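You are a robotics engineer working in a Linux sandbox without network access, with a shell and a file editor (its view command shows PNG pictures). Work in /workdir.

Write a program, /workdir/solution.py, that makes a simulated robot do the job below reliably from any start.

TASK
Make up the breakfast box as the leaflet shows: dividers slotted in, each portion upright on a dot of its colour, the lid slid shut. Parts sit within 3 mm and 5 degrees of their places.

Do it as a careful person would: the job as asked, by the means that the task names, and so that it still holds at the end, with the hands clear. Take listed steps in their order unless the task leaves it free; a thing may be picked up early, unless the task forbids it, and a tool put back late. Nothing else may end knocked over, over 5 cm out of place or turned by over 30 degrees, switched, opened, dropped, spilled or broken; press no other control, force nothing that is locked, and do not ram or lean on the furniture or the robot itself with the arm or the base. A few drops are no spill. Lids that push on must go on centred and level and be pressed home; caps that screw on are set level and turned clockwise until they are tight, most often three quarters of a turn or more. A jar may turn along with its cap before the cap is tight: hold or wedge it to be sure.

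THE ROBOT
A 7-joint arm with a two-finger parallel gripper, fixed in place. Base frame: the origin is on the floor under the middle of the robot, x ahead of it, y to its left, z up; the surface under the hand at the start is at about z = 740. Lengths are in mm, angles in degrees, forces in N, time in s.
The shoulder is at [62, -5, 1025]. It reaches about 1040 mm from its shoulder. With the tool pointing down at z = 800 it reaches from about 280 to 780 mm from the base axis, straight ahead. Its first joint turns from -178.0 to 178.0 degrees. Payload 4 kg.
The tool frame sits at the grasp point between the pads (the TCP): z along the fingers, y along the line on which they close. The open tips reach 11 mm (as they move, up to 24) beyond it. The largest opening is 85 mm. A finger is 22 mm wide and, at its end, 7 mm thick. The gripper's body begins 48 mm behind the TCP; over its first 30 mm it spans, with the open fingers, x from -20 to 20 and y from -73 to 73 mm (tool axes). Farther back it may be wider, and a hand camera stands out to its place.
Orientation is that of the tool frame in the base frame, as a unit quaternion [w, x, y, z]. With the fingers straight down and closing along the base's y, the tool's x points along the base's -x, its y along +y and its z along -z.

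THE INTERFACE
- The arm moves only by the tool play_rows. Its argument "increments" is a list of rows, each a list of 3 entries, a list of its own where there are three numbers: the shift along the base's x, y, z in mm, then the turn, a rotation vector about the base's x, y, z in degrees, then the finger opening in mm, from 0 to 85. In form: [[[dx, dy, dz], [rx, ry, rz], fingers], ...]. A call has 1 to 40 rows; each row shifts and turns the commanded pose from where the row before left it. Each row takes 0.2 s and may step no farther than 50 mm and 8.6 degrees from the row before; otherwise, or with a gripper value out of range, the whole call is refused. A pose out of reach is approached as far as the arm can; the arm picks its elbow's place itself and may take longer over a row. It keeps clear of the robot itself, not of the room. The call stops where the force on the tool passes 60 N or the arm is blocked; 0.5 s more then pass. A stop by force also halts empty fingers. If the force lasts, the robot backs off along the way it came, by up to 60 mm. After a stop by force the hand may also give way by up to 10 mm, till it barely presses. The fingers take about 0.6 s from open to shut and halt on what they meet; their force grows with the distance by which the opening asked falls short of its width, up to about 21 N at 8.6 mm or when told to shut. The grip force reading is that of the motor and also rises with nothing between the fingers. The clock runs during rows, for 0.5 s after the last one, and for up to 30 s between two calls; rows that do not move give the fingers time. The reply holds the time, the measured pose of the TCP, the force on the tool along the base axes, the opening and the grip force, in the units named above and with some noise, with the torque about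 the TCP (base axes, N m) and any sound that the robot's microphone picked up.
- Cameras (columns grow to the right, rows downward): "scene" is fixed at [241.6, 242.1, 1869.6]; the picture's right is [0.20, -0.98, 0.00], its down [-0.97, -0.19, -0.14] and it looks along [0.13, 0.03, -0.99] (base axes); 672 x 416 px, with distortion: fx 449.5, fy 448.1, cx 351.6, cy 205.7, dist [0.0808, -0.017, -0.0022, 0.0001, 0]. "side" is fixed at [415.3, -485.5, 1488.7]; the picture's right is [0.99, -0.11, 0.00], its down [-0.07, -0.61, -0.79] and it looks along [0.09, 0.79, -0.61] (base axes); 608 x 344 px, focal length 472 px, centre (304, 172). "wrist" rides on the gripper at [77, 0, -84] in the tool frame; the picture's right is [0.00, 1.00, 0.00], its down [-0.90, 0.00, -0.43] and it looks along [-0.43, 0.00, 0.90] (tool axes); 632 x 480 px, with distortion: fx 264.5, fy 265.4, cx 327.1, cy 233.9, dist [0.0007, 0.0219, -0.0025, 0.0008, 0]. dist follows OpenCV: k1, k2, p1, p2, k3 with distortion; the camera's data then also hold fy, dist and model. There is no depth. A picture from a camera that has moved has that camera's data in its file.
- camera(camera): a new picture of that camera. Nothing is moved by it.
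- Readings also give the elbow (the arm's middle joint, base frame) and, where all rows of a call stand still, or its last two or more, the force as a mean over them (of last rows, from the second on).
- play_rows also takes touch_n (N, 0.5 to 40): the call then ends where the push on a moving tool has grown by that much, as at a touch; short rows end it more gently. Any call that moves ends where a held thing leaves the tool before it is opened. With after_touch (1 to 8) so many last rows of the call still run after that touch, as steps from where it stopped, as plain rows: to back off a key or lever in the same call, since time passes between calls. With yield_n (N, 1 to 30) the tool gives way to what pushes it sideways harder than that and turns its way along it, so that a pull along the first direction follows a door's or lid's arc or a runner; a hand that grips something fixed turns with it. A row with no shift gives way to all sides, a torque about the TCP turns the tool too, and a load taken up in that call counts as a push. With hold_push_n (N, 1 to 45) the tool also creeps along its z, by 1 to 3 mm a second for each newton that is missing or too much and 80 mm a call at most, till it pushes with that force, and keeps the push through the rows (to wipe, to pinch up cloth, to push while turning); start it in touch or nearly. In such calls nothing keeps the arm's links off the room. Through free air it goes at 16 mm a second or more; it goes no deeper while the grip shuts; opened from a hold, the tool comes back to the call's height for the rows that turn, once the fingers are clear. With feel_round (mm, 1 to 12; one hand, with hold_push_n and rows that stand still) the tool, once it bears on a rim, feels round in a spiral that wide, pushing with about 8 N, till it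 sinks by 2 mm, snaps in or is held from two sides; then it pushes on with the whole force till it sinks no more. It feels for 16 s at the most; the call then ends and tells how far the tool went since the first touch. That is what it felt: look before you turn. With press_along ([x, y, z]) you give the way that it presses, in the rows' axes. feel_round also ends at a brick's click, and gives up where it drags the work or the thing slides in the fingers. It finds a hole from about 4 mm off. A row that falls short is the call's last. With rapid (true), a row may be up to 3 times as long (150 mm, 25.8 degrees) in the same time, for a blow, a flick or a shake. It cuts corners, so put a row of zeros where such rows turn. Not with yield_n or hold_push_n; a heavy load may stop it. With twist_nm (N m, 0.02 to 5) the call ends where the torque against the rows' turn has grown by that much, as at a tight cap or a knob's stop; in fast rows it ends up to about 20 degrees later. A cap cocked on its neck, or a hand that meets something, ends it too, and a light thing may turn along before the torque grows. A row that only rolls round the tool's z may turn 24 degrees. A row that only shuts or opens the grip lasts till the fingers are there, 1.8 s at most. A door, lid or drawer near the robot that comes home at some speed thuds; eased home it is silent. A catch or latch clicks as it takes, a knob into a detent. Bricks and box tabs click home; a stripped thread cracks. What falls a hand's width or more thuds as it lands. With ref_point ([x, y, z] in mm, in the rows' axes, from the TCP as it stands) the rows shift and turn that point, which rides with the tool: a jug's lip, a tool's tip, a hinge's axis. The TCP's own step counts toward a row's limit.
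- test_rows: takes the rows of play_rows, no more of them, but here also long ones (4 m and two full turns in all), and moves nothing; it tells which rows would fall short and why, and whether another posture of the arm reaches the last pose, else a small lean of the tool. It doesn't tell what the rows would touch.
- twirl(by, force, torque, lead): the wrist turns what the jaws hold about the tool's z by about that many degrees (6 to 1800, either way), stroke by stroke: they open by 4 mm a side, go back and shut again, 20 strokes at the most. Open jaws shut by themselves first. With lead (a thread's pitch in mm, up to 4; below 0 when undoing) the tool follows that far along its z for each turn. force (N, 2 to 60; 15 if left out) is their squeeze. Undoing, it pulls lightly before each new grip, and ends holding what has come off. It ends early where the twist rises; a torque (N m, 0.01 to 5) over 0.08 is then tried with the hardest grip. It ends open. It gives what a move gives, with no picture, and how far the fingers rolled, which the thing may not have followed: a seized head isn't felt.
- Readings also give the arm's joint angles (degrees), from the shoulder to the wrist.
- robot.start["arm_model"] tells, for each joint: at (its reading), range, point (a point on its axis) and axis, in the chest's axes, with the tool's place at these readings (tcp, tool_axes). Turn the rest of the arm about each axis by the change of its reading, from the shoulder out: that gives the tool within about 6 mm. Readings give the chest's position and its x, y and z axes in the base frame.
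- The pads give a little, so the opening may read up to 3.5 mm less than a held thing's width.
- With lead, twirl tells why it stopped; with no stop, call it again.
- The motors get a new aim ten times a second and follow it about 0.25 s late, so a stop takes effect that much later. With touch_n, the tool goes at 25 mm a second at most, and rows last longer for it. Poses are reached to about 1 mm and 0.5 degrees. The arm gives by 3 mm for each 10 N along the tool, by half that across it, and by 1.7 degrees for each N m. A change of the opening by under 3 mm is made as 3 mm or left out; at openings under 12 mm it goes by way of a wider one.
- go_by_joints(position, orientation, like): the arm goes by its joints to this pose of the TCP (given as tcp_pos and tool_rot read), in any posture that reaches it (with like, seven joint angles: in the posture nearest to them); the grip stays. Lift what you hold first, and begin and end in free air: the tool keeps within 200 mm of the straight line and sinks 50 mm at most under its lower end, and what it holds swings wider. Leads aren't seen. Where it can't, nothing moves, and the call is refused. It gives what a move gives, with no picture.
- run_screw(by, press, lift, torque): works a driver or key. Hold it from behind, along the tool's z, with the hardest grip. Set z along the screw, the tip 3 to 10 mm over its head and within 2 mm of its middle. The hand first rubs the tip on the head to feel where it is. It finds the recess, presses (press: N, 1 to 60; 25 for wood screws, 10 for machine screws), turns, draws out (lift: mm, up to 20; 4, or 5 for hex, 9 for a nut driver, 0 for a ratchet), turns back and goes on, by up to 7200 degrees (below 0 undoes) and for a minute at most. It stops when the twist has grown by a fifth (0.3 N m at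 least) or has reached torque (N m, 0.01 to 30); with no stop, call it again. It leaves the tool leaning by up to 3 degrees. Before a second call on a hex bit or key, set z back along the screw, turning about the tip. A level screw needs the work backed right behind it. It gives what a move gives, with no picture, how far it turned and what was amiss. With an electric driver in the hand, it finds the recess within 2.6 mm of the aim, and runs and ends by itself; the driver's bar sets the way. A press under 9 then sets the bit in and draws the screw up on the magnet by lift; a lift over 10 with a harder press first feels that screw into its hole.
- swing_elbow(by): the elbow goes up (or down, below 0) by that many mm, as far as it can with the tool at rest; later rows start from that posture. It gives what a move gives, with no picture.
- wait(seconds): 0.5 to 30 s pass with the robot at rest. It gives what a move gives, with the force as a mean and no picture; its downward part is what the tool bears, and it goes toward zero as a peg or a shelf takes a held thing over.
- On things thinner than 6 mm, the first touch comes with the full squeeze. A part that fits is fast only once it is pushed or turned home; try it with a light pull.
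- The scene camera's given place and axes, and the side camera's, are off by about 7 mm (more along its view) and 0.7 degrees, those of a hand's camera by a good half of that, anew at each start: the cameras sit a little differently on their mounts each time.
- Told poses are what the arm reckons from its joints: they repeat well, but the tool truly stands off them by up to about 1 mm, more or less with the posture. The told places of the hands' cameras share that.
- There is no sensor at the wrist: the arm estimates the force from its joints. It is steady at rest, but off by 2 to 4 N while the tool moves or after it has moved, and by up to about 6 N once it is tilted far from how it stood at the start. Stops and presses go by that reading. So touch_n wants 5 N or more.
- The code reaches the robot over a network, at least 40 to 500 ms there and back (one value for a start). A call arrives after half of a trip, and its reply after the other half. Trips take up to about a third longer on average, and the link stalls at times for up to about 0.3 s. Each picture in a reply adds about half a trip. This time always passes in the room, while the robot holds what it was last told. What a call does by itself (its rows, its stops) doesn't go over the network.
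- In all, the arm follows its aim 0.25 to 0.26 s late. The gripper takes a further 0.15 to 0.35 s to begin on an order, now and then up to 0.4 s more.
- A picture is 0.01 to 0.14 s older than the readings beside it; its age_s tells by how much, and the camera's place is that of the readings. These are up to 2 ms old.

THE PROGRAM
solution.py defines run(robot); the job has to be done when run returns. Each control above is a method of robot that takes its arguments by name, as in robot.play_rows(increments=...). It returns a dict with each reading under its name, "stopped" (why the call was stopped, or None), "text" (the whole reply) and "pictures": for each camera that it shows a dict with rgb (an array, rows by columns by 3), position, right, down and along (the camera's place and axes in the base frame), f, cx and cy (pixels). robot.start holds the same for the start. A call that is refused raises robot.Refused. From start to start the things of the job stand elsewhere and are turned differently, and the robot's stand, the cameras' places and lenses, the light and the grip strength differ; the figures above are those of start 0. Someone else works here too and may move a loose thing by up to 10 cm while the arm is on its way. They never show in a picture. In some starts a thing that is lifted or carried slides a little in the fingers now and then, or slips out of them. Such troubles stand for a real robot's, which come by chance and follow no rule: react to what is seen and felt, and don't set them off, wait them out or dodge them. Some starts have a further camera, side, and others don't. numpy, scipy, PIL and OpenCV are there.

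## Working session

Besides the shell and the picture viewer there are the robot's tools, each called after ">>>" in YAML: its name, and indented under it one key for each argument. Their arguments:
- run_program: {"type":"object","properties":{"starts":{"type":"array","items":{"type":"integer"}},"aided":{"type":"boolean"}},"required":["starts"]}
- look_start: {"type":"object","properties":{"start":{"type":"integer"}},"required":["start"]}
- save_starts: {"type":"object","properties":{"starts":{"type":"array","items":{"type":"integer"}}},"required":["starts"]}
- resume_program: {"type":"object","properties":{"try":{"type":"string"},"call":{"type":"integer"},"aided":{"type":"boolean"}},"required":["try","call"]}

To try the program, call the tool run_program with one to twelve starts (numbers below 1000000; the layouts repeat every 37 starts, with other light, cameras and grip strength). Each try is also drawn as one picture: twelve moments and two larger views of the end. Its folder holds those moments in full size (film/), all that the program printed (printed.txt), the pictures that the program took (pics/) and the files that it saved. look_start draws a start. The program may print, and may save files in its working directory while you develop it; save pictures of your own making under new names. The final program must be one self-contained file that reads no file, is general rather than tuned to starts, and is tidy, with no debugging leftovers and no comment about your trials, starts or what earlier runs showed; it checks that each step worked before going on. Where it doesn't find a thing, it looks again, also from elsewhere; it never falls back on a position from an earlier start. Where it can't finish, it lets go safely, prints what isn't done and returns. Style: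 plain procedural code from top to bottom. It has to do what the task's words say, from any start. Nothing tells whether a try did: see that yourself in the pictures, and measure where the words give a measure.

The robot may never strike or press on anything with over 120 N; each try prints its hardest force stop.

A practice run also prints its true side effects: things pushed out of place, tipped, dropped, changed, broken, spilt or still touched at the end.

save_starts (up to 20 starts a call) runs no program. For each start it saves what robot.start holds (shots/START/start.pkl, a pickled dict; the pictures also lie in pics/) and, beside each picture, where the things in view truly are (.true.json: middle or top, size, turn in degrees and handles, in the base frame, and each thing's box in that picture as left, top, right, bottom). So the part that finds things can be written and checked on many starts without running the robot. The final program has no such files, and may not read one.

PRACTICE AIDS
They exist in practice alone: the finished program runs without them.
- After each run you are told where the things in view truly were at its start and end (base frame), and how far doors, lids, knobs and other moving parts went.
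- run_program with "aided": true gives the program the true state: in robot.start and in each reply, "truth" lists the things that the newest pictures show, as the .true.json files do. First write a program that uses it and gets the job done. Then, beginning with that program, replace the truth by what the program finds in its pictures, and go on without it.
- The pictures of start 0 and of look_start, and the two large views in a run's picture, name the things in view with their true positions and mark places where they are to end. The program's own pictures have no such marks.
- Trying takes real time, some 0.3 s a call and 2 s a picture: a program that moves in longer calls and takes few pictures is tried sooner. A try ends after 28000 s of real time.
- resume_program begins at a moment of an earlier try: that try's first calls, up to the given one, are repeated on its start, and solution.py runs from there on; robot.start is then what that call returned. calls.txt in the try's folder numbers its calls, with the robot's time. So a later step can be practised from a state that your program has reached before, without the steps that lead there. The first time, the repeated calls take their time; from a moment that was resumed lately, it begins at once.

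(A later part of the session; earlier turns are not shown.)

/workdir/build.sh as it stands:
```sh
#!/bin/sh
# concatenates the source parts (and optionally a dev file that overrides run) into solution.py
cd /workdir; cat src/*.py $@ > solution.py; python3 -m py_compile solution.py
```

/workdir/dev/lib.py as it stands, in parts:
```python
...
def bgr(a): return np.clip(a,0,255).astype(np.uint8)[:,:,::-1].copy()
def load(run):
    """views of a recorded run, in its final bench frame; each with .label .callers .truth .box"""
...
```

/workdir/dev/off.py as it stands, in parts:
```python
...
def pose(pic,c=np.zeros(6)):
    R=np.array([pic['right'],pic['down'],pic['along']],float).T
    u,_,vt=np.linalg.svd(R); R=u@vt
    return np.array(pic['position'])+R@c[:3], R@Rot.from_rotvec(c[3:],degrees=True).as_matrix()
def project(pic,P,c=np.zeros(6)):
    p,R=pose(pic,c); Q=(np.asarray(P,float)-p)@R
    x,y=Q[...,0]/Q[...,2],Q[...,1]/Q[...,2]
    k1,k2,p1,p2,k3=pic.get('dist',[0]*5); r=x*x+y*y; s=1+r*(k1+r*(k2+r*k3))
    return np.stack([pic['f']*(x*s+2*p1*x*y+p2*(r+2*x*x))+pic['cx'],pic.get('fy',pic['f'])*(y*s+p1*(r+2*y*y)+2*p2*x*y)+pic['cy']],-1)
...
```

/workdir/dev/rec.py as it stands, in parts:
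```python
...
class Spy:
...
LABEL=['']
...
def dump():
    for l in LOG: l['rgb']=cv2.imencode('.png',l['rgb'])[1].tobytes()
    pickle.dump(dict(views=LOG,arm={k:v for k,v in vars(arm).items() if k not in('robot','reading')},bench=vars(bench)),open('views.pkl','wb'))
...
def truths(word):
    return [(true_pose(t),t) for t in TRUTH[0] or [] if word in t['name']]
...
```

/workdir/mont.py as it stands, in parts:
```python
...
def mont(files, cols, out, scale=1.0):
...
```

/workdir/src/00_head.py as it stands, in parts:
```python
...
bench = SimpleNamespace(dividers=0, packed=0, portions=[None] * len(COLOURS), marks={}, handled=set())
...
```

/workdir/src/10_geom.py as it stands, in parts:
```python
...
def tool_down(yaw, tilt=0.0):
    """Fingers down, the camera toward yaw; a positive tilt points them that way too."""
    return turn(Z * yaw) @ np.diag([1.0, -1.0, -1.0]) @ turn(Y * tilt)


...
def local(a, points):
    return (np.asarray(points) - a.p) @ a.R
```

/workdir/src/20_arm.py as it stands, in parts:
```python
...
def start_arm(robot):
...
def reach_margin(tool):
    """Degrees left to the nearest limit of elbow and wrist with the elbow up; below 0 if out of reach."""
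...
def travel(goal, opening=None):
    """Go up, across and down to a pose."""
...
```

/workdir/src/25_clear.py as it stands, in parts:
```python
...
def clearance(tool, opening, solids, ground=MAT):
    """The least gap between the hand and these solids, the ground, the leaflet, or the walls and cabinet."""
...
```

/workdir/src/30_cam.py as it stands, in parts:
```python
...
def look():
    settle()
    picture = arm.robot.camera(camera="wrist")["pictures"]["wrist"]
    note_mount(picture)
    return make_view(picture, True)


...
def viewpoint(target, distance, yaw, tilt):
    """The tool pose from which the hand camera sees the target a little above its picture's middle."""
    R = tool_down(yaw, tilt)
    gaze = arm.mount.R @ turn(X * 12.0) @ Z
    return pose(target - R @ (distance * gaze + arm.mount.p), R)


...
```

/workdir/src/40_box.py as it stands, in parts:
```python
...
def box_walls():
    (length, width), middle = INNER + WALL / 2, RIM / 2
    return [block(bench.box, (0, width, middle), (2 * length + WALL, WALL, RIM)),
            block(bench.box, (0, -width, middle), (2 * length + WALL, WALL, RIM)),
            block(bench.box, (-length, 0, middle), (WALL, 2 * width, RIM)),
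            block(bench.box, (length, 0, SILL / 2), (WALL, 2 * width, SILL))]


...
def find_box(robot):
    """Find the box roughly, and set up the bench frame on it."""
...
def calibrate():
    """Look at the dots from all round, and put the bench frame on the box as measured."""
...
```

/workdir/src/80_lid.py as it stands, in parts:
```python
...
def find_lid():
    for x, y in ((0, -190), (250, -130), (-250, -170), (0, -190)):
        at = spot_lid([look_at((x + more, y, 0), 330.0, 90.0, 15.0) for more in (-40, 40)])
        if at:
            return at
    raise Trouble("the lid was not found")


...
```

```bash
cd /workdir && cat src/70_portions.py src/80_lid.py dev/rec.py dev/d2.py dev/lib.py
```

```text
# ------------------------------------------------------ packing the portions

def in_box(at):
    return distance_to(box_block(), at.p) < 0


def dot_place(index):
    return chain(bench.box, pose(DOTS[index] + Z * PORTIONS[COLOURS[index]][1] / 2, np.eye(3)))


def portion_grips(colour):
    """The ways to hold a portion, as the tool's pose on it and the width held: by its sides, or by its ends."""
    radius, height = PORTIONS[colour]
    grips = []
    for slant in range(-180, 180, 5):
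        R = tool_down(0.0, slant)
        along = -R[2, 2] * abs(R[2, 2]) * (36.5 - height / 2)
        grips.append((pose(Z * along + R[:, 2] * (9.0 - tip_reach(2 * radius)), R), 2 * radius))
    for roll in (90, -90):
        R = turn(X * roll) @ tool_down(0.0)
        grips.append((pose(R[:, 2] * (5.0 - tip_reach(height)), R), height))
    return grips


def best_hold(colour, at, grip, opening, solids, least=0.3):
    """The best tool pose for this grip on a portion, turned any way about its axis, or None."""
    holds = []
    for spin in range(0, 360, 15):
        tool = chain(nudged(at, [0, 0, 0, 0, 0, spin]), grip)
        tilt = angle_between(tool.R[:, 2], -Z)
        if tilt < 62 and abs(tool.R[2, 1]) < 0.2 and reachable(tool):
            room = min(clearance(shifted(tool, Z * up), opening, solids, min(MAT, lowest(colour, at)) - 1)
                       for up in (0.0, 14.0, 32.0))
            merit = min(room, 6.0) + 0.08 * min(reach_margin(tool), 15.0) - 0.02 * tilt
            holds += [SimpleNamespace(tool=tool, room=room, merit=merit)] * (room > least)
    return max(holds, key=lambda hold: hold.merit, default=None)


def obstacles(but):
    return box_solids() + portion_solids(but)


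def picks_of(index):
    """The grips with which a portion can be taken from where it is: (grip, width, hold)."""
    colour, at, solids = COLOURS[index], bench.portions[index], obstacles(index)
    options = [(grip, width, best_hold(colour, at, grip, width + 5, solids, -1.0 if in_box(at) else 0.3))
               for grip, width in portion_grips(colour)]
    return [option for option in options if option[2]]


def best_plan(index, picks, targets):
    """The best way to take a portion and set it down at one of these poses, or None."""
    solids, plans = obstacles(index), []
    for target, (grip, width, pick) in itertools.product(targets, picks):
        put = best_hold(COLOURS[index], target, grip, width + RELEASE, solids)
        if put:
            plans.append(SimpleNamespace(index=index, pick=pick, width=width, target=target,
                                         merit=pick.merit + 2 * put.merit))
    return max(plans, key=lambda plan: plan.merit, default=None)


def free_spots():
    """Bare places on the mat, first those on the portions' side of the box."""
    for x, y in ((310, -100), (-280, -150)):
        views = [look_at((x + more, y, 0), 330.0, 90.0, 20.0) for more in (-40, 40)]
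        points = grid((x - 150, y - 170), (x + 170, y + 190), 4.0, MAT)
        bare = np.max([np.prod(plan_view(view, colour_maps(view)["mat"], points), axis=0) for view in views], axis=0)
        room = 4.0 * cv2.distanceTransform(np.pad(np.uint8(cv2.blur(bare, (3, 3)) > 0.4), 1), cv2.DIST_L2, 5)[1:-1, 1:-1]
        for solid in obstacles(None):
            room = np.minimum(room, distance_to(solid, points + Z * 20))
        for spot in peaks(room, points, 3, 50.0, 52.0):
            yield points[spot]


def plan_aside(index, spot, picks):
    """A way to set a portion down on a bare spot: upright, or else lying so that it can be stood up next."""
    colour = COLOURS[index]
    radius, height = PORTIONS[colour]
    plan = best_plan(index, picks, [stand(spot + Z * height / 2, Z)])
    if plan:
        return plan
    lying = [stand(spot + Z * radius, level(angle)) for angle in range(0, 360, 20)]
    slanted = [(grip, width) for grip, width in portion_grips(colour) if 0.6 < -grip.R[2, 2] < 0.72]
    handy = [at for at in lying if any(best_hold(colour, at, grip, width + 16, obstacles(index)) for grip, width in slanted)]
    return best_plan(index, picks[::2], handy) or best_plan(index, picks, handy) or best_plan(index, picks[::2], lying)


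def plan_move(index):
    """The next move that brings a portion nearer to its dot: there at once, upright first, or a neighbour away."""
    picks = picks_of(index)
    plan = best_plan(index, picks, [dot_place(index)])
    if plan:
        return plan
    here = bench.portions[index].p
    others = [other for other in range(index + 1, len(COLOURS))
              if bench.portions[other] and np.linalg.norm(bench.portions[other].p - here) < 90]
    for mover in [index] + sorted(others, key=lambda other: np.linalg.norm(bench.portions[other].p - here)):
        picks = picks if mover == index else picks_of(mover)
        for spot in free_spots() if picks else ():
            plan = plan_aside(mover, spot, picks)
            if plan:
                return plan
    raise Trouble(f"there is no way to take the {COLOURS[index]} portion")


def take_portion(plan):
    colour, at = COLOURS[plan.index], bench.portions[plan.index]
    grip = chain(inverse(at), plan.pick.tool)
    travel(shifted(plan.pick.tool, Z * 70), opening=85.0)
    view = look()
    lying = abs(at.R[2, 2]) < 0.5
    seen, share = fit_portion([view], colour, at, [2, 2, 0.2, 2 if lying else 0.2, 0.2], (8, 4, 2),
                              seen_past(portion_solids(plan.index), -3.0))
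    if share < 0.55 or plan.pick.room < 4 or np.linalg.norm(seen.p - at.p) > 2: debug("hover", share, colour_score([view], colour, seen), seen.p - at.p, "room", plan.pick.room, "tilt", angle_between(plan.pick.tool.R[:, 2], -Z))
    if share < 0.4 or np.linalg.norm(seen.p - at.p) > 5:
        bench.portions[plan.index] = None
        raise Trouble(f"the {colour} portion is no longer where it was")
    tool = chain(seen, grip)
    set_fingers(plan.width + 5 + np.clip(plan.pick.room, -1.0, 12.0))
    move(shifted(tool, Z * 70), shifted(tool, Z * 38), step=15.0)
    if move(tool, step=5.0, touch_n=8.0):
        raise Trouble(f"the fingers met something beside the {colour} portion")
    bench.handled.add(colour)
    set_fingers(plan.width - 10)
    if abs(arm.width - plan.width) > 4.5:
        raise Trouble(f"the {colour} portion was missed")
    arm.held = can(inverse(grip), *PORTIONS[colour])
    move(shifted(tool, Z * 25), step=6.0)


def measure_held_portion(colour, view):
    """Fit the held portion, which can only shift and swing between the pads."""
    held = arm.held.pose

    def slid(x):
        return pose(held.p + [x[0], x[1], x[2]], turn([x[3], x[4], 0]) @ held.R)

    x, share = fit_outline(sights_of([view], lambda x, eye: portion_outline(colour, chain(view.tool, slid(x)), eye)),
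                           [1, 0.5, 0.3, 0.1, 0.2], (10, 5, 3, 2))
    if share < 0.55 or np.linalg.norm(x) > 1.3: debug("held", arm.width, share, x[[0,1,2,4]])
    if share < 0.35:
        raise Trouble(f"the {colour} portion is not seen in the hand")
    arm.held.pose = slid(x)


def fit_on_dot(view, index):
    return fit_portion([view], COLOURS[index], dot_place(index), [3, 3, 0.01, 0.01, 0.01], (8, 4, 2, 2),
                       seen_past(box_solids()))


def put_portion(plan):
    colour, packing = COLOURS[plan.index], in_box(plan.target)
    measure_held_portion(colour, look())
    put = best_hold(colour, plan.target, inverse(arm.held.pose), plan.width + RELEASE, obstacles(plan.index), -2.0)
    if not put:
        raise Trouble(f"the {colour} portion lies badly in the hand")
    spun = chain(inverse(plan.target), chain(put.tool, arm.held.pose))
    travel(shifted(put.tool, Z * 75))
    view = look()
    measure_held_portion(colour, view)
    if packing:
        track_box(view)
    target = chain(dot_place(plan.index) if packing else plan.target, spun)
    tool = tool_for(target)
    travel(shifted(tool, Z * 75))
    move(shifted(tool, Z * 42), step=12.0)
    stopped = move(shifted(tool, -Z * 1.0), step=4.0, touch_n=8.0)
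    if stopped: debug("down", stopped, arm.force, arm.at.p - tool.p)
    settle()
    debug("set", arm.at.p - tool.p, arm.force, end=" ")
    set_fingers(plan.width + RELEASE)
    arm.held = None
    bench.portions[plan.index] = target
    move(shifted(arm.aim, Z * 40), step=6.0)


def miss_from_dot(index):
    """Measure from above how far a portion that was put into the box stands from its dot."""
    colour = COLOURS[index]
    travel(shifted(arm.aim, Z * (TRAVEL - arm.aim.p[2])), opening=arm.opening)
    set_fingers(85.0)
    view = look()
    track_box(view)
    at, share = fit_on_dot(view, index)
    debug("check", share, colour_shares([view], at)[colour], local(dot_place(index), at.p))
    if share < 0.4:
        bench.portions[index] = None
        raise Trouble(f"the {colour} portion is not seen on its dot")
    bench.portions[index] = at
    return np.linalg.norm(at.p - dot_place(index).p)


def pack(index):
    for _ in range(6):
        if not bench.portions[index]:
            survey()
        if not bench.portions[index]:
            raise Trouble(f"the {COLOURS[index]} portion was not found")
        if not in_box(bench.portions[index]):
            find_top(index, inspect(index))
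        debug_truth(index)
        plan = plan_move(index)
        take_portion(plan)
        put_portion(plan)
        if in_box(plan.target) and miss_from_dot(index) < 3.5:
            bench.packed += 1
            return
    raise Trouble(f"the {COLOURS[index]} portion could not be packed")


# ----------------------------------------------------------------- the lid

def lid_handle(at):
    return block(at, Z * (LID[2] + HANDLE[2]) / 2, HANDLE)


def fit_lid(views, at, spread, reaches, hiding=()):
    """Fit the lid's plate and handle to the edges in the views; spread is for its shift and turn in its own axes."""
    plate = sights_of(views, lambda x, eye: block_outline(nudged(at, x), LID, eye, 6.0), seen_past(hiding))
    handle = sights_of(views, lambda x, eye: block_outline(lid_handle(nudged(at, x)).pose, HANDLE, eye, 3.0))
    x, share = fit_outline(plate + handle, spread, reaches)
    return nudged(at, x), share


def spot_lid(views):
    """The pose of the lid where it lies outside the box, or None."""
    points = grid((-480, -330), (560, 100), 4.0, MAT + LID[2])
    walnut = mean_plan(views, lambda view: colour_maps(view)["brown"], points + Z * (HANDLE[2] - 4))
    wood = mean_plan(views, lambda view: colour_maps(view)["wood"], points)
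    mat = mean_plan(views, lambda view: colour_maps(view)["mat"], points)
    border, _, outward = block_outline(pose(np.zeros(3), np.eye(3)), LID * [1, 1, 0.001], Z * 1e4, 25.0)
    border, outward = border[outward[:, 2] > 0, :2], outward[outward[:, 2] > 0, :2]
    weight = np.full(len(border), 1 / len(border))
    patterns = [np.array([(x, 0, 0.1) for x in np.linspace(-16, 16, 5)]), np.c_[border - 7 * outward, 0.5 * weight],
                np.r_[np.c_[border + 5 * outward, weight], np.c_[border - 5 * outward, -weight]]]
    at, score = peak_pose(*best_matches([walnut, wood, mat], patterns, points, np.arange(-90, 90, 2.0)), points)
    at, share = fit_lid(views, shifted(at, -Z * LID[2] / 2), [4, 4, 0.5, 0.1, 0.1, 2], (8, 4, 2), [box_block()])
    debug("lid", score, share, at.p, heading(at.R[:, 0]))
    return at if score > 0.6 and share > 0.5 else None


def find_lid():
    for x, y in ((0, -190), (250, -130), (-250, -170), (0, -190)):
        at = spot_lid([look_at((x + more, y, 0), 330.0, 90.0, 15.0) for more in (-40, 40)])
        if at:
            return at
    raise Trouble("the lid was not found")


def lid_place(along, rise=0.0):
    """The lid in line with the box's grooves, its middle this far along."""
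    return chain(bench.box, pose([along, 0, GROOVE + LID[2] / 2 + rise], np.eye(3)))


def lid_grip(at):
    """The tool's pose on the lid's handle, such that the arm can take it all the way."""
    for tilt, yaw in itertools.product(range(0, 50, 5), (0.0, 180.0)):
        R = tool_down(yaw, tilt)
        tip = Z * (LID[2] / 2 + 2.5 + 11 * math.sin(math.radians(tilt)))
        grip = pose(tip - R[:, 2] * (tip_reach(HANDLE[1]) - 0.15 * tilt), R)
        grip = shifted(grip, Z * (tip[2] - grip.p[2] - R[2, 2] * tip_reach(HANDLE[1])))
        if all(reach_margin(chain(frame, grip)) > 4 and reachable(chain(frame, grip))
               for frame in (at, lid_place(LID_START), lid_place(LID_SHUT))):
            return grip
    raise Trouble("the lid is out of reach")


def take_lid():
    at = find_lid()
    track_box()
    grip = lid_grip(at)
    travel(shifted(chain(at, grip), Z * 70), opening=85.0)
    seen, share = fit_lid([look()], at, [2, 2, 0.3, 0.01, 0.01, 0.5], (6, 3, 2), [box_block()])
    debug("hover", share, local(at, seen.p), turn_of(grip.R @ tool_down(0).T))
    if share < 0.5:
        raise Trouble("the lid is no longer where it was")
    tool = chain(seen, grip)
    set_fingers(32.0)
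    move(shifted(tool, Z * 70), shifted(tool, Z * 28), step=15.0)
    if move(tool, step=5.0, touch_n=8.0):
        raise Trouble("the fingers met something beside the lid's handle")
    set_fingers(0.0)
    debug("gripped", arm.width)
    if abs(arm.width - HANDLE[1]) > 4:
        raise Trouble("the lid's handle was missed")
    arm.held = block(inverse(grip), np.zeros(3), LID)
    measure_held_lid(look())
    move(shifted(tool, Z * 35), step=6.0)


def measure_held_lid(view):
    at = chain(view.tool, arm.held.pose)
    seen, share = fit_lid([view], at, [2, 1, 2, 1, 2, 1], (10, 5, 3, 2))
    debug("held", share, local(at, seen.p), turn_of(at.R.T @ seen.R) * 10)
    if share < 0.4:
        raise Trouble("the lid is not seen in the hand")
    arm.held.pose = chain(inverse(view.tool), seen)


def shut_lid():
    take_lid()
    beside = chain(bench.box, pose([LID_START, local(bench.box, arm.aim.p)[1], GROOVE + 5], np.eye(3)))
    move(tool_for(chain(pose(chain(arm.aim, arm.held.pose).p * [1, 1, 0] + Z * beside.p[2], bench.box.R), pose(np.zeros(3), np.eye(3)))),
         tool_for(beside), tool_for(lid_place(LID_START, 2.2)), step=20.0)
    raise_elbow()
    measure_held_lid(look())
    move(tool_for(lid_place(LID_START, 2.2)))
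    settle()
    debug("start", arm.force)
    for along, rise in ((320, 2.2), (308, 1.0), (280, 0.5), (200, 0.3), (100, 0.3), (20, 0.3), (LID_SHUT - 3, 0.3)):
        stopped = move(tool_for(lid_place(along, rise)), step=5.0, touch_n=25.0)
        settle()
        debug("slide", along, stopped, arm.force, arm.at.p - arm.aim.p)
        if along in (308, 280, 200):
            look()
    set_fingers(26.0)
    arm.held = None
    move(shifted(arm.aim, Z * 40), step=8.0)


import pickle, time
np.set_printoptions(precision=1, suppress=True, linewidth=200)
LOG=[]
_make_view=make_view
TRUTH=[None]
class Spy:
    def __init__(s,r): s.r=r; s.start=r.start; s.Refused=r.Refused; TRUTH[0]=r.start.get('truth')
    def __getattr__(s,k):
        def f(**a):
            o=getattr(s.r,k)(**a)
            if o.get('truth'): TRUTH[0]=o['truth']
            if o.get('stopped'): print('   STOP',k,o['stopped'][:70])
            return o
        return f
LABEL=['']
def make_view(picture,on_hand):
    v=_make_view(picture,on_hand)
    import sys
    fr=sys._getframe(1); names=[]
    while fr and len(names)<5: names.append(fr.f_code.co_name); fr=fr.f_back
    LOG.append(dict(label=LABEL[0],callers=names,rgb=v.rgb.astype(np.uint8),told=v.told,on_hand=on_hand,width=v.width,focal=v.focal,centre=v.centre,dist=v.dist,truth=TRUTH[0],box=getattr(bench,'box',None),base=arm.base,held=arm.held and SimpleNamespace(**vars(arm.held)),portions=list(bench.portions),packed=bench.packed,dividers=bench.dividers,time=arm.reading['time']))
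    return v
def dump():
    for l in LOG: l['rgb']=cv2.imencode('.png',l['rgb'])[1].tobytes()
    pickle.dump(dict(views=LOG,arm={k:v for k,v in vars(arm).items() if k not in('robot','reading')},bench=vars(bench)),open('views.pkl','wb'))
def true_pose(t):
    return chain(arm.base,pose(t['centre'],turn(Z*t['yaw'])))
def debug(*a,**k):
    print(LABEL[0],*[round(float(x),2) if isinstance(x,(float,np.floating)) else (x[:40] if isinstance(x,str) else x) for x in a],**k)
def truths(word):
    return [(true_pose(t),t) for t in TRUTH[0] or [] if word in t['name']]
NAMES={'stra':'red','marm':'orange','plum':'purple','nut ':'brown','bisc':'yellow','gree':'green','grou':'black','crea':'white','suga':'pink'}
def debug_truth(i):
    at=bench.portions[i]; c=[(np.linalg.norm(true_pose(t).p-at.p),true_pose(t).p,t['tilt']) for t in TRUTH[0] or [] if NAMES.get(t['name'][:4])==COLOURS[i]]
    if c: _,p,t=min(c,key=lambda a:a[0])
    if c and (np.linalg.norm(at.p-p)>2 or t or at.R[2,2]<0.99): debug('at',at.p,'err',at.p-p,'tilt',angle_between(at.R[:,2],Z),t)

def report():
    if not TRUTH[0]: return
    D=[p for p,t in truths('divider')]
    if len(D)<5: return
    c=np.mean([d.p for d in D],0)*[1,1,0]; S=sorted((d.p for d in D[1:]),key=lambda p:p[0]); B=pose(c,turn(Z*heading(3*(S[3]-S[0])+S[2]-S[1])))
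    out=[]
    for p,t in truths(''):
        q=local(B,p.p)
        if NAMES.get(t['name'][:4]): e=min((q-d for d in DOTS),key=np.linalg.norm); out.append(f"{t['name'][:4]} {e[0]:.1f},{e[1]:.1f}"+(f" TILT {t['tilt']}" if t['tilt'] else ''))
        if 'lid' in t['name']: out.append(f'lid {q}')
    print('box',c,round(heading(B.R[:,0]),1),'; '.join(out))
def run(robot):
    robot=Spy(robot)
    try:
        start_arm(robot)
        find_box(robot)
        LABEL[0]='cal'; calibrate()
        for i in range(5):
            LABEL[0]=f'd{i}'
            slot_divider(i)
        for i in range(10):
            LABEL[0]=f'p{i}'
            pack(i)
        LABEL[0]='lid'; shut_lid()
        LABEL[0]='end'; look_at((0,0,50),280,90,15)
        report()
    except Trouble as e: print('TROUBLE',e)
    finally:
        dump()
import glob, sys, pickle, json, os
sys.path.append('/workdir'); from mont import mont
for f in sorted(glob.glob('/workdir/src/*.py')): exec(compile(open(f).read(), f, 'exec'))
np.set_printoptions(precision=2, suppress=True, linewidth=170)
def shot(s):
    d=pickle.load(open(f'/workdir/shots/{s}/start.pkl','rb'))
    start_arm(SimpleNamespace(start=d))
    things=json.load(open(f'/workdir/shots/{s}/pics/000_scene.true.json'))['things']
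    ld=things[0]; A=turn(Z*ld['yaw'])
    return d, things, pose(np.array(ld['centre'])*[1,1,0]+A@[0,98,755],A)
def bgr(a): return np.clip(a,0,255).astype(np.uint8)[:,:,::-1].copy()
def load(run):
    """views of a recorded run, in its final bench frame; each with .label .callers .truth .box"""
    d=pickle.load(open(glob.glob(f'/workdir/runs/{run}*/views.pkl')[0],'rb'))
    vars(arm).update(d['arm']); vars(bench).update(d['bench'])
    out=[]
    for l in d['views']:
        v=SimpleNamespace(maps=None,**l); v.rgb=cv2.imdecode(np.frombuffer(l['rgb'],np.uint8),1).astype(np.float32)
        out.append(aimed(v,arm.camera_error))
    return out
def true_pose(t): return chain(arm.base,pose(t['centre'],turn(Z*t['yaw'])))
def draw(im,view,pts,col=(0,255,0),sc=1):
    for u,w in project(view,pts).reshape(-1,2):
        if abs(u)<2000 and abs(w)<2000: cv2.circle(im,(int(((u+.5)*sc-.5)*16),int(((w+.5)*sc-.5)*16)),10,col,-1,cv2.LINE_AA,4)
    return im
RUNS=('009_start17','009_start6')+tuple('010_start'+r for r in ('31','23','15','34','33','7','19','26'))
NAMES={'stra':'red','marm':'orange','plum':'purple','nut ':'brown','bisc':'yellow','gree':'green','grou':'black','crea':'white','suga':'pink'}
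def true_portions(truth):
    out=[]
    for t in truth:
        if t['name'][:4] in NAMES:
            P=true_pose(t); a=Z
            if t['tilt']>60: a=P.R[:,1]*np.sign(P.R[0,1])
            elif t['tilt']>5: a=turn(Y*t['tilt'])@Z
            out.append((NAMES[t['name'][:4]],P.p,a,t['size'][0]/2,t['size'][2],t['tilt']))
    return out
def white_gain(V):
    b=bench.box; bench.box=pose(np.zeros(3),np.eye(3)); balance_colours([v for v in V if v.label=='cal']); bench.box=b; return arm.gain
def debug(*a,**k): print(*[round(float(x),2) if isinstance(x,(float,np.floating)) else x for x in a])
def debug_truth(i): pass
```

```bash
cd /workdir && ls runs/018_start15 && tail -22 runs/018_start15/printed.txt && tail -40 runs/018_start15/calls.txt | cut -c1-220; ls start0/pics; ls v | tail -40; cat shots/15/pics/000_scene.true.json | head -c 2500
```

```text
calls.txt
film.png
printed.txt
solution.py
p9 elbow 27.5 [ 34.  -33.1   4.4]
p9 hover 0.68 0.58 [-1.5 -1.6 -0.1] room 6.3 tilt 35.0
p9 elbow 76.24 [57.2 -3.   8. ]
p9 held 36.4 0.37 [ 1.1 -0.1  0.2 -0. ]
p9 set [0.9 0.2 2.7] [0.1 0.1 3.3] p9 elbow 13.67 [-43.5  25.8   4.8]
p9 lettering [0.007] [0.049, 0.067, 0.068]
p9 elbow 16.38 [-28.4  13.6   4.3]
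p9 set [ 0.5  0.6 -0.7] [-0.1  0.4  2.5] p9 check 0.69 0.79 [ 1.1  0.1 -0. ]
lid lid 1.39 0.9 [   2.9 -192.6   -3.9] 0.07
lid hover 0.87 [-0.7 -1.   0.3] [ 0. -5.  0.]
lid gripped 16.0
lid held 0.74 [-0.4 -0.3  0. ] [-1.4  0.4 -6.6]
lid held 0.72 [-0.1 -0.1 -0.4] [-1.5 -2.4  0.1]
lid start [-1.1 -0.4 -1.2]
lid slide 320 None [ 4.7  1.3 -0.5] [ 2.4 -0.4  0.7]
lid slide 308 None [ 6.4  1.3 -0.1] [ 3.8 -0.5  1.2]
lid slide 280 None [ 5.5 -1.2 -1.2] [ 1.2 -0.6 -0.1]
lid slide 200 None [ 3.7 -1.4 -1.5] [-0.8  0.6 -1.1]
lid slide 100 None [ 6.4 -1.3 -1.3] [ 0.9 -0.3 -0.7]
lid slide 20 None [ 3.7 -0.8 -1.5] [-0.4 -0.1 -0.7]
lid slide 1.0 None [ 5.7 -1.3 -1.9] [ 0.6 -0.4 -0.4]
box [-293.4   60.9    0. ] -19.9 stra 0.2,-0.9; marm 0.2,-0.3; plum 1.5,0.7; nut  1.5,1.3; bisc 0.6,-0.0; gree -1.0,-2.2; grou 0.3,-1.2; crea 0.3,-0.1; crea 0.7,0.3; suga 1.6,0.9; lid [298.7  43.6  38.8]
643 1038.4 s play_rows
644 1039.5 s wait
645 1039.6 s camera
646 1041.3 s play_rows
647 1042.8 s play_rows
648 1044.6 s play_rows
649 1045.9 s play_rows
650 1047.0 s wait
651 1047.1 s camera
652 1049.3 s play_rows
653 1055.7 s play_rows
654 1056.8 s wait
655 1056.8 s camera
656 1057.9 s play_rows
657 1059.0 s wait
658 1060.4 s play_rows
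659 1061.5 s wait
660 1062.8 s play_rows
661 1063.9 s wait
662 1064.9 s wait
663 1065.0 s camera
664 1067.0 s play_rows
665 1068.1 s wait
666 1069.2 s wait
667 1069.3 s camera
668 1073.3 s play_rows
669 1074.4 s wait
670 1075.5 s wait
671 1075.5 s camera
672 1080.2 s play_rows
673 1081.2 s wait
674 1085.2 s play_rows
675 1086.3 s wait
676 1087.6 s play_rows
677 1088.7 s wait
678 1090.5 s play_rows
679 1092.2 s play_rows
680 1096.4 s play_rows
681 1097.4 s wait
682 1097.5 s camera
000_scene.json
000_scene.png
000_side.json
000_side.png
000_wrist.json
000_wrist.png
a.png
b.png
{"time_s": 0.0, "things": [{"name": "long divider", "centre": [406.0, 420.0, 770.0], "size": [315.0, 4.0, 34.0], "yaw": -45.0, "tilt": 0, "foot_top_z": [753.0, 787.0], "box": [261, 185, 358, 242]}, {"name": "short divider", "centre": [175.0, 688.0, 770.0], "size": [123.0, 4.0, 34.0], "yaw": 45.0, "tilt": 0, "foot_top_z": [753.0, 787.0], "box": [172, 247, 199, 294]}, {"name": "short divider", "centre": [204.0, 658.0, 770.0], "size": [123.0, 4.0, 34.0], "yaw": 45.0, "tilt": 0, "foot_top_z": [753.0, 787.0], "box": [188, 239, 214, 284]}, {"name": "short divider", "centre": [234.0, 629.0, 770.0], "size": [123.0, 4.0, 34.0], "yaw": 45.0, "tilt": 0, "foot_top_z": [753.0, 787.0], "box": [203, 231, 229, 276]}, {"name": "short divider", "centre": [264.0, 599.0, 770.0], "size": [123.0, 4.0, 34.0], "yaw": 45.0, "tilt": 0, "foot_top_z": [753.0, 787.0], "box": [219, 223, 245, 268]}, {"name": "strawberry jam jar", "centre": [726.0, 195.0, 772.0], "size": [38.0, 38.0, 46.0], "yaw": -27.0, "tilt": 0, "foot_top_z": [749.0, 795.0], "box": [425, 109, 441, 129]}, {"name": "marmalade jar", "centre": [712.0, 21.0, 759.0], "size": [38.0, 38.0, 46.0], "yaw": -129.0, "tilt": 90, "foot_top_z": [736.0, 781.0], "box": [485, 131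, 507, 152]}, {"name": "plum jam jar", "centre": [662.0, 126.0, 772.0], "size": [38.0, 38.0, 46.0], "yaw": 50.0, "tilt": 0, "foot_top_z": [749.0, 795.0], "box": [444, 138, 462, 157]}, {"name": "nut spread jar", "centre": [537.0, 124.0, 772.0], "size": [38.0, 38.0, 46.0], "yaw": -109.0, "tilt": 0, "foot_top_z": [749.0, 795.0], "box": [435, 183, 452, 202]}, {"name": "biscuit roll", "centre": [682.0, 349.0, 772.0], "size": [37.0, 37.0, 46.0], "yaw": 8.0, "tilt": 0, "foot_top_z": [749.0, 795.0], "box": [365, 109, 379, 129]}, {"name": "green tea tin", "centre": [575.0, 57.0, 771.0], "size": [37.0, 37.0, 44.0], "yaw": -145.0, "tilt": 0, "foot_top_z": [749.0, 793.0], "box": [462, 175, 481, 194]}, {"name": "ground coffee tin", "centre": [742.0, 81.0, 762.0], "size": [37.0, 37.0, 44.0], "yaw": -69.0, "tilt": 0, "foot_top_z": [740.0, 784.0], "box": [467, 115, 485, 135]}, {"name": "creamer tub", "centre": [734.0, 305.0, 769.0], "size": [37.0, 37.0, 40.0], "yaw": -126.0, "tilt": 0, "foot_top_z": [749.0, 789.0], "box": [385, 97, 401, 116]}, {"name": "creamer tub", "centre": [764.0, 151.0, 769.0], "size": [37.0, 37.0, 40.0], "yaw": -52.0, "tilt": 0, "foot_top_z": [749.0, 789.0], "box": [444, 101, 461, 120]}, {"name": "sugar drum", "centre": [860.0, 176.0, 758.0], "size": [37.
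```

View /workdir/start0/pics/000_wrist.png

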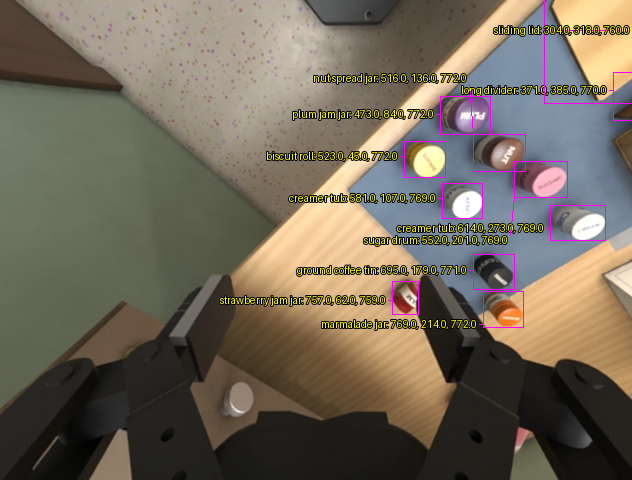

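```bash
cd /workdir && df -h . | tail -1; du -sh runs; ls runs/008_start0 runs/010_start7 runs/017_start15; ls runs/008_start0/pics 2>/dev/null | head; cat mont.py; python3 - <<'E'
import json
for t in json.load(open('/workdir/shots/15/pics/000_scene.true.json'))['things'][-3:]: print(t)
print(json.load(open('/workdir/shots/15/pics/000_scene.true.json')).keys())
E
```

```text
/dev/vda        252G  1.8G   80G   3% /
246M	runs
runs/008_start0:
calls.txt
film.png
printed.txt
solution.py

runs/010_start7:
calls.txt
film.png
printed.txt
solution.py
views.pkl

runs/017_start15:
calls.txt
film.png
printed.txt
solution.py
views.pkl
import cv2, numpy as np, sys
def mont(files, cols, out, scale=1.0):
    ims=[cv2.imread(f) if isinstance(f,str) else f for f in files]
    ims=[cv2.resize(i,None,fx=scale,fy=scale,interpolation=cv2.INTER_CUBIC if scale>1 else cv2.INTER_AREA) for i in ims]
    h=max(i.shape[0] for i in ims); w=max(i.shape[1] for i in ims)
    rows=(len(ims)+cols-1)//cols
    M=np.zeros((rows*h,cols*w,3),np.uint8)
    for k,i in enumerate(ims):
        M[k//cols*h:k//cols*h+i.shape[0],k%cols*w:k%cols*w+i.shape[1]]=i
    cv2.imwrite(out,M)
if __name__=='__main__':
    mont(sys.argv[4:],int(sys.argv[2]),sys.argv[1],float(sys.argv[3]))
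{'name': 'creamer tub', 'centre': [764.0, 151.0, 769.0], 'size': [37.0, 37.0, 40.0], 'yaw': -52.0, 'tilt': 0, 'foot_top_z': [749.0, 789.0], 'box': [444, 101, 461, 120]}
{'name': 'sugar drum', 'centre': [860.0, 176.0, 758.0], 'size': [37.0, 37.0, 40.0], 'yaw': 50.0, 'tilt': 90, 'foot_top_z': [732.0, 784.0], 'box': [440, 68, 460, 88]}
{'name': 'sliding lid', 'centre': [339.0, 353.0, 760.0], 'size': [324.0, 131.0, 23.0], 'yaw': -45.0, 'tilt': 0, 'foot_top_z': [749.0, 772.0], 'box': [267, 208, 402, 297]}
dict_keys(['time_s', 'things'])
```

```bash
cd /workdir && cat > dev/l1.py <<'E'
def tl():
    for p,t in truths('lid'): return f"lid {local(bench.box,p.p)} yaw {t['yaw']} tilt {t['tilt']} z {t['foot_top_z']}"
def run(robot):
    robot=Spy(robot)
    try:
        start_arm(robot)
        find_box(robot)
        LABEL[0]='cal'; calibrate()
        LABEL[0]='mouth'
        for tgt,yaw,tilt,d in (((160,64,55),90,45,170),((160,64,55),150,50,170),((160,-64,55),170,50,170),((160,0,55),90,0,170)):
            R=tool_down(yaw,tilt); t=viewpoint(np.array(tgt,float),d,yaw,tilt)
            ok=reach_margin(t)>2 and clearance(t,85.0,box_walls())>8 and t.p[2]>70
            print(tgt,yaw,t.p,reach_margin(t),clearance(t,85.0,box_walls()),ok)
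            if ok: travel(t); look()
        LABEL[0]='lid'
        at=find_lid()
        for yaw in (90,30):
            t=viewpoint(at.p+Z*12,150,yaw,40)
            if reach_margin(t)>2 and clearance(t,85.0,box_walls())>5: travel(t); look()
        for tilt in (0,5,10,15,20):
            R=tool_down(90,tilt)
            print(tilt,[round(reach_margin(pose(p,R))) for p in (at.p+Z*25,(338,0,85),(0,0,85))])
    except Trouble as e: print('TROUBLE',e)
    finally:
        dump()
E
./build.sh dev/rec.py dev/l1.py
```

```text
(no output)
```

>>> run_program:
  starts: [15]
  aided: true

```text
start 15: the program ran to its end; ended at 54 s after 35 calls; force stops 0; side effects: none; picture: runs/019_start15/film.png
truly, at the start (base frame, mm): long divider middle [406.0, 420.0, 770.0], turned -45.0 degrees; short divider middle [175.0, 688.0, 770.0], turned 45.0 degrees; short divider middle [204.0, 658.0, 770.0], turned 45.0 degrees; short divider middle [234.0, 629.0, 770.0], turned 45.0 degrees; short divider middle [264.0, 599.0, 770.0], turned 45.0 degrees; strawberry jam jar middle [726.0, 195.0, 772.0], turned -27.0 degrees; marmalade jar middle [712.0, 21.0, 759.0], turned -129.0 degrees; plum jam jar middle [662.0, 126.0, 772.0], turned 50.0 degrees; nut spread jar middle [537.0, 124.0, 772.0], turned -109.0 degrees; biscuit roll middle [682.0, 349.0, 772.0], turned 8.0 degrees; green tea tin middle [575.0, 57.0, 771.0], turned -145.0 degrees; ground coffee tin middle [742.0, 81.0, 762.0], turned -69.0 degrees; creamer tub middle [734.0, 305.0, 769.0], turned -126.0 degrees; creamer tub middle [764.0, 151.0, 769.0], turned -52.0 degrees; sugar drum middle [860.0, 176.0, 758.0], turned 50.0 degrees; sliding lid middle [339.0, 353.0, 760.0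], turned -45.0 degrees
truly, at the end (base frame, mm): long divider middle [406.0, 420.0, 770.0], turned -45.0 degrees; short divider middle [175.0, 688.0, 770.0], turned 45.0 degrees; short divider middle [204.0, 658.0, 770.0], turned 45.0 degrees; short divider middle [234.0, 629.0, 770.0], turned 45.0 degrees; short divider middle [264.0, 599.0, 770.0], turned 45.0 degrees; strawberry jam jar middle [726.0, 195.0, 772.0], turned -27.0 degrees; marmalade jar middle [712.0, 21.0, 759.0], turned -129.0 degrees; plum jam jar middle [662.0, 126.0, 772.0], turned 50.0 degrees; nut spread jar middle [537.0, 124.0, 772.0], turned -109.0 degrees; biscuit roll middle [682.0, 349.0, 772.0], turned 8.0 degrees; green tea tin middle [575.0, 57.0, 771.0], turned -145.0 degrees; ground coffee tin middle [742.0, 81.0, 762.0], turned -69.0 degrees; creamer tub middle [734.0, 305.0, 769.0], turned -126.0 degrees; creamer tub middle [764.0, 151.0, 769.0], turned -52.0 degrees; sugar drum middle [860.0, 176.0, 758.0], turned 50.0 degrees; sliding lid middle [339.0, 353.0, 760.0], turned -45.0 degrees
cal elbow 35.7 [43.7 14.6  3.8]
(160, 64, 55) 90 [159.7 -19.8  85.7] -20.956372986881405 35.961828456645016 False
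(160, 64, 55) 150 [234.5  20.7  78.3] 24.121360756156527 38.92763603123477 True
mouth elbow 41.61 [-33.4  23.6   4.6]
(160, -64, 55) 170 [244.8 -79.2  78.3] 16.837150108946204 9.334609133320555 True
(160, 0, 55) 90 [159.7 -37.5 136. ] 33.216063954541355 65.19530879645804 True
lid lid 1.43 0.92 [   3.  -192.7   -3.7] 0.08
0 [14, 3, 27]
5 [6, 15, 35]
10 [-3, 25, 30]
15 [-12, 32, 21]
20 [-16, 23, 11]
```

```bash
cd /workdir; ls runs/019_start15 runs/019_start15/pics; cat runs/019_start15/calls.txt | grep camera
```

```text
runs/019_start15:
calls.txt
film
film.png
pics
printed.txt
solution.py
views.pkl

runs/019_start15/pics:
000_scene.json
000_scene.png
000_side.json
000_side.png
000_wrist.json
000_wrist.png
004_wrist.json
004_wrist.png
008_wrist.json
008_wrist.png
011_wrist.json
011_wrist.png
015_wrist.json
015_wrist.png
020_wrist.json
020_wrist.png
024_wrist.json
024_wrist.png
029_wrist.json
029_wrist.png
033_wrist.json
033_wrist.png
037_wrist.json
037_wrist.png
040_wrist.json
040_wrist.png
044_wrist.json
044_wrist.png
3 6.7 s camera
6 11.7 s camera
9 15.2 s camera
12 19.0 s camera
16 24.9 s camera
19 28.9 s camera
23 39.2 s camera
26 42.7 s camera
29 48.5 s camera
32 52.0 s camera
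35 54.4 s camera
```

```bash
cd /workdir && p=runs/019_start15/pics; python3 mont.py v/a.png 2 1.5 $p/029_wrist.png $p/033_wrist.png $p/037_wrist.png $p/044_wrist.png
```

```text
(no output)
```

View /workdir/v/a.png

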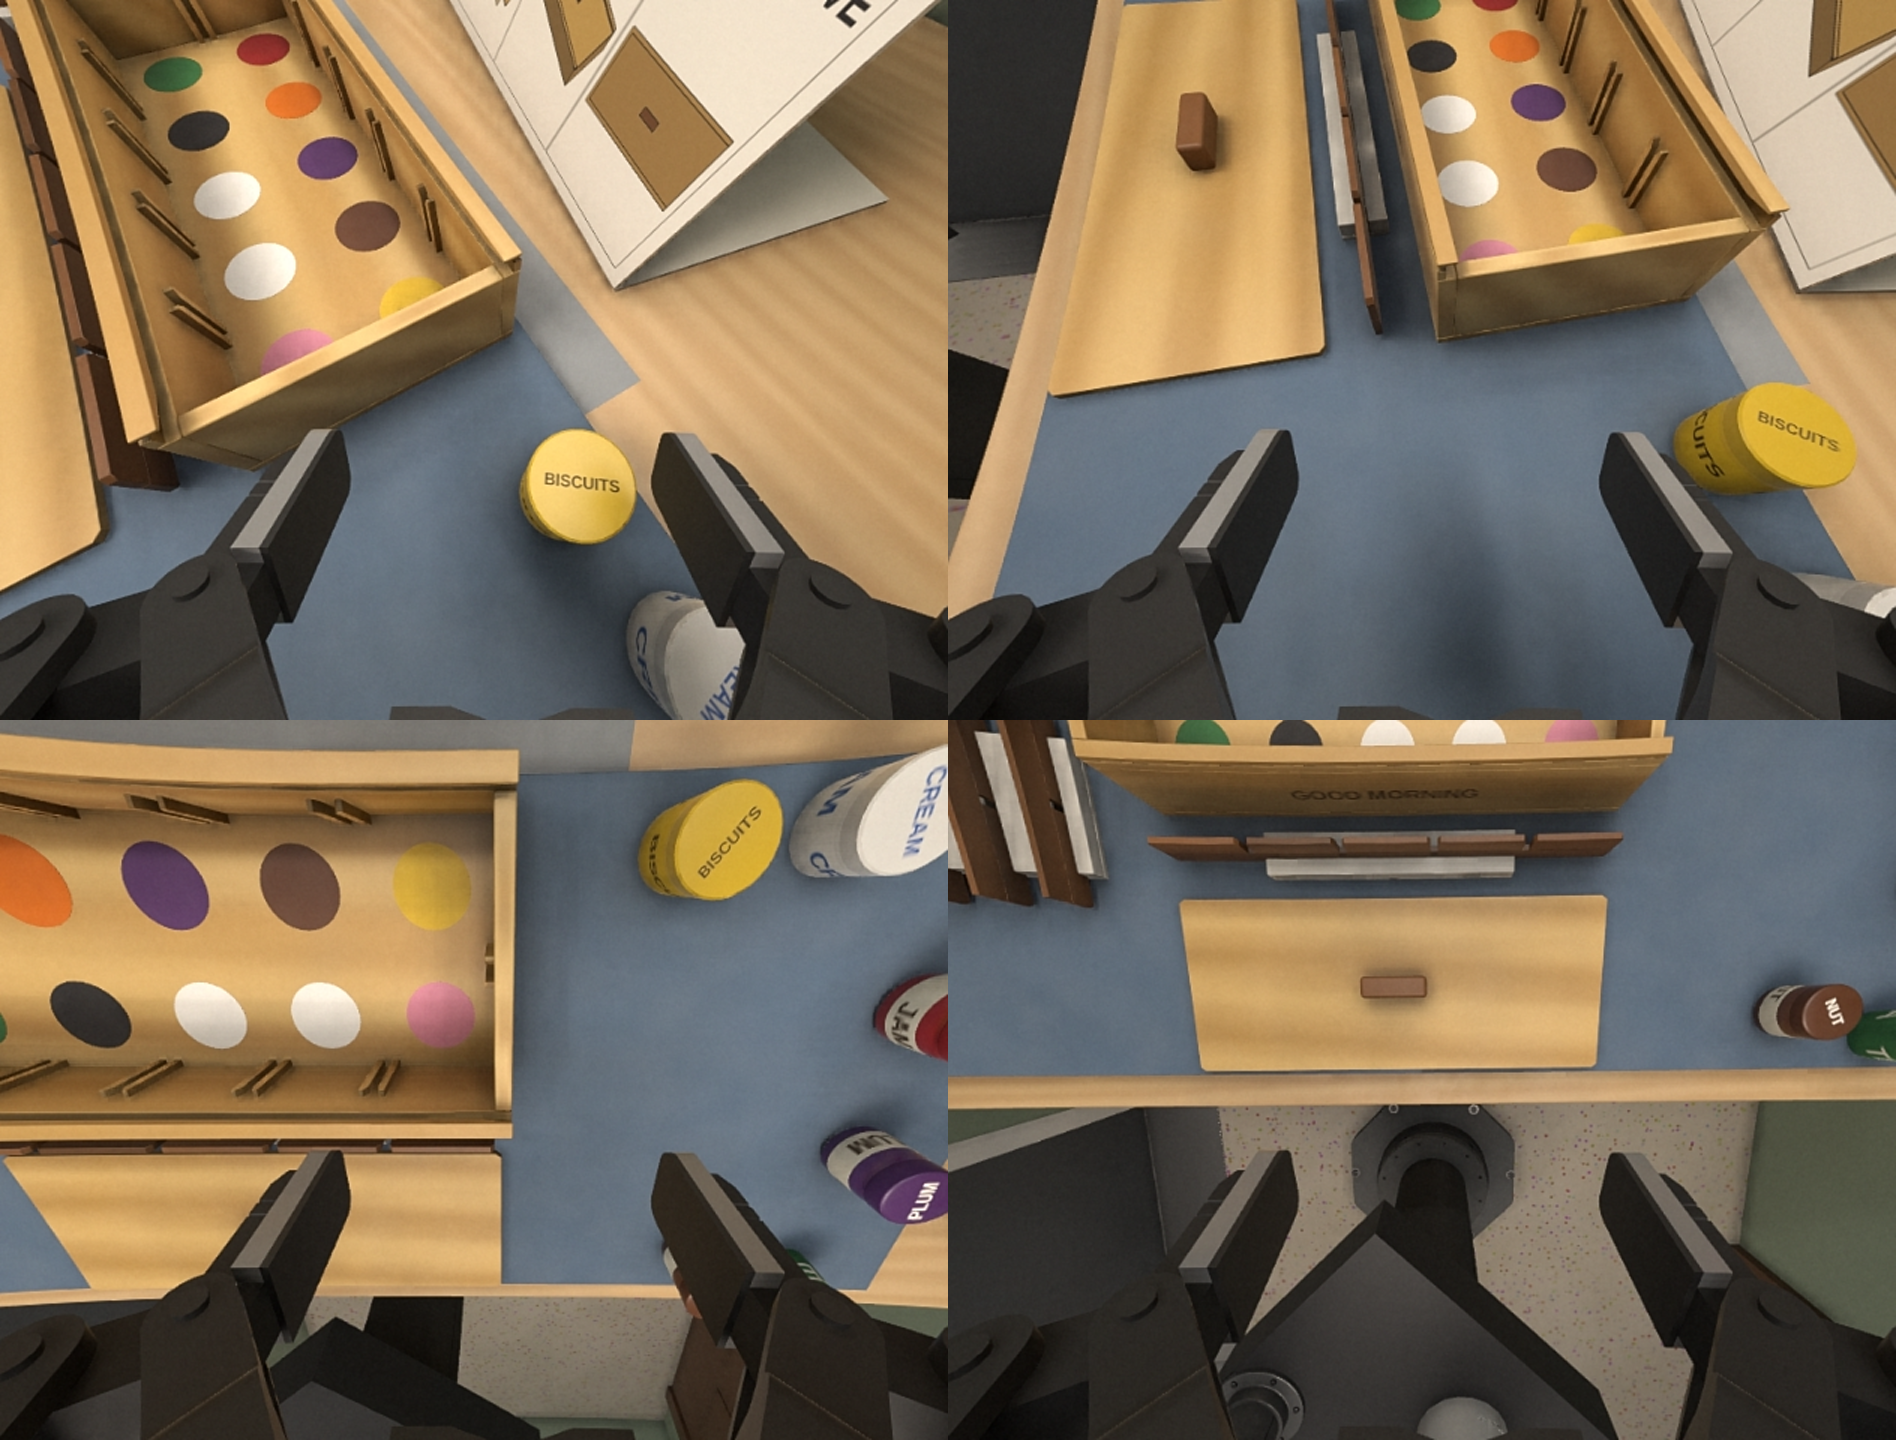

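```bash
cd /workdir && cat > dev/t30.py <<'E'
exec(open('/workdir/dev/lib.py').read())
V=[v for v in load('019') if v.label=='mouth']
ims=[]
def crop(v,c,r=28,sc=10,model=True):
    u,w=project(v,np.array(c,float)).astype(int)
    im=cv2.resize(bgr(v.rgb),None,fx=sc,fy=sc,interpolation=cv2.INTER_LANCZOS4)
    if model:
        s=np.sign(c[1])
        for P in ([(166,s*62,52),(166,s*66.3,52),(166,s*66.3,58),(166,s*62,61.5),(166,s*70,61.5),(166,s*70,52),(154,s*62,58),(154,s*62,52),(140,s*62,58),(140,s*62,52),(158,s*55,52),(166,s*55,52)]):
            x,y=(project(v,np.array(P,float))+.5)*sc-.5
            cv2.circle(im,(int(x),int(y)),3,(0,255,0),-1)
    im=cv2.copyMakeBorder(im,r*sc,r*sc,r*sc,r*sc,cv2.BORDER_CONSTANT)
    return im[w*sc:(w+2*r)*sc,u*sc:(u+2*r)*sc]
for m in (False,True):
  for v,c in ((V[0],(158,64,55)),(V[0],(158,-64,55)),(V[1],(158,64,55)),(V[1],(158,-64,55))):
    ims.append(crop(v,c,24,10,m))
mont(ims,4,'/workdir/v/a.png')
E
python3 dev/t30.py
```

```text
(no output)
```

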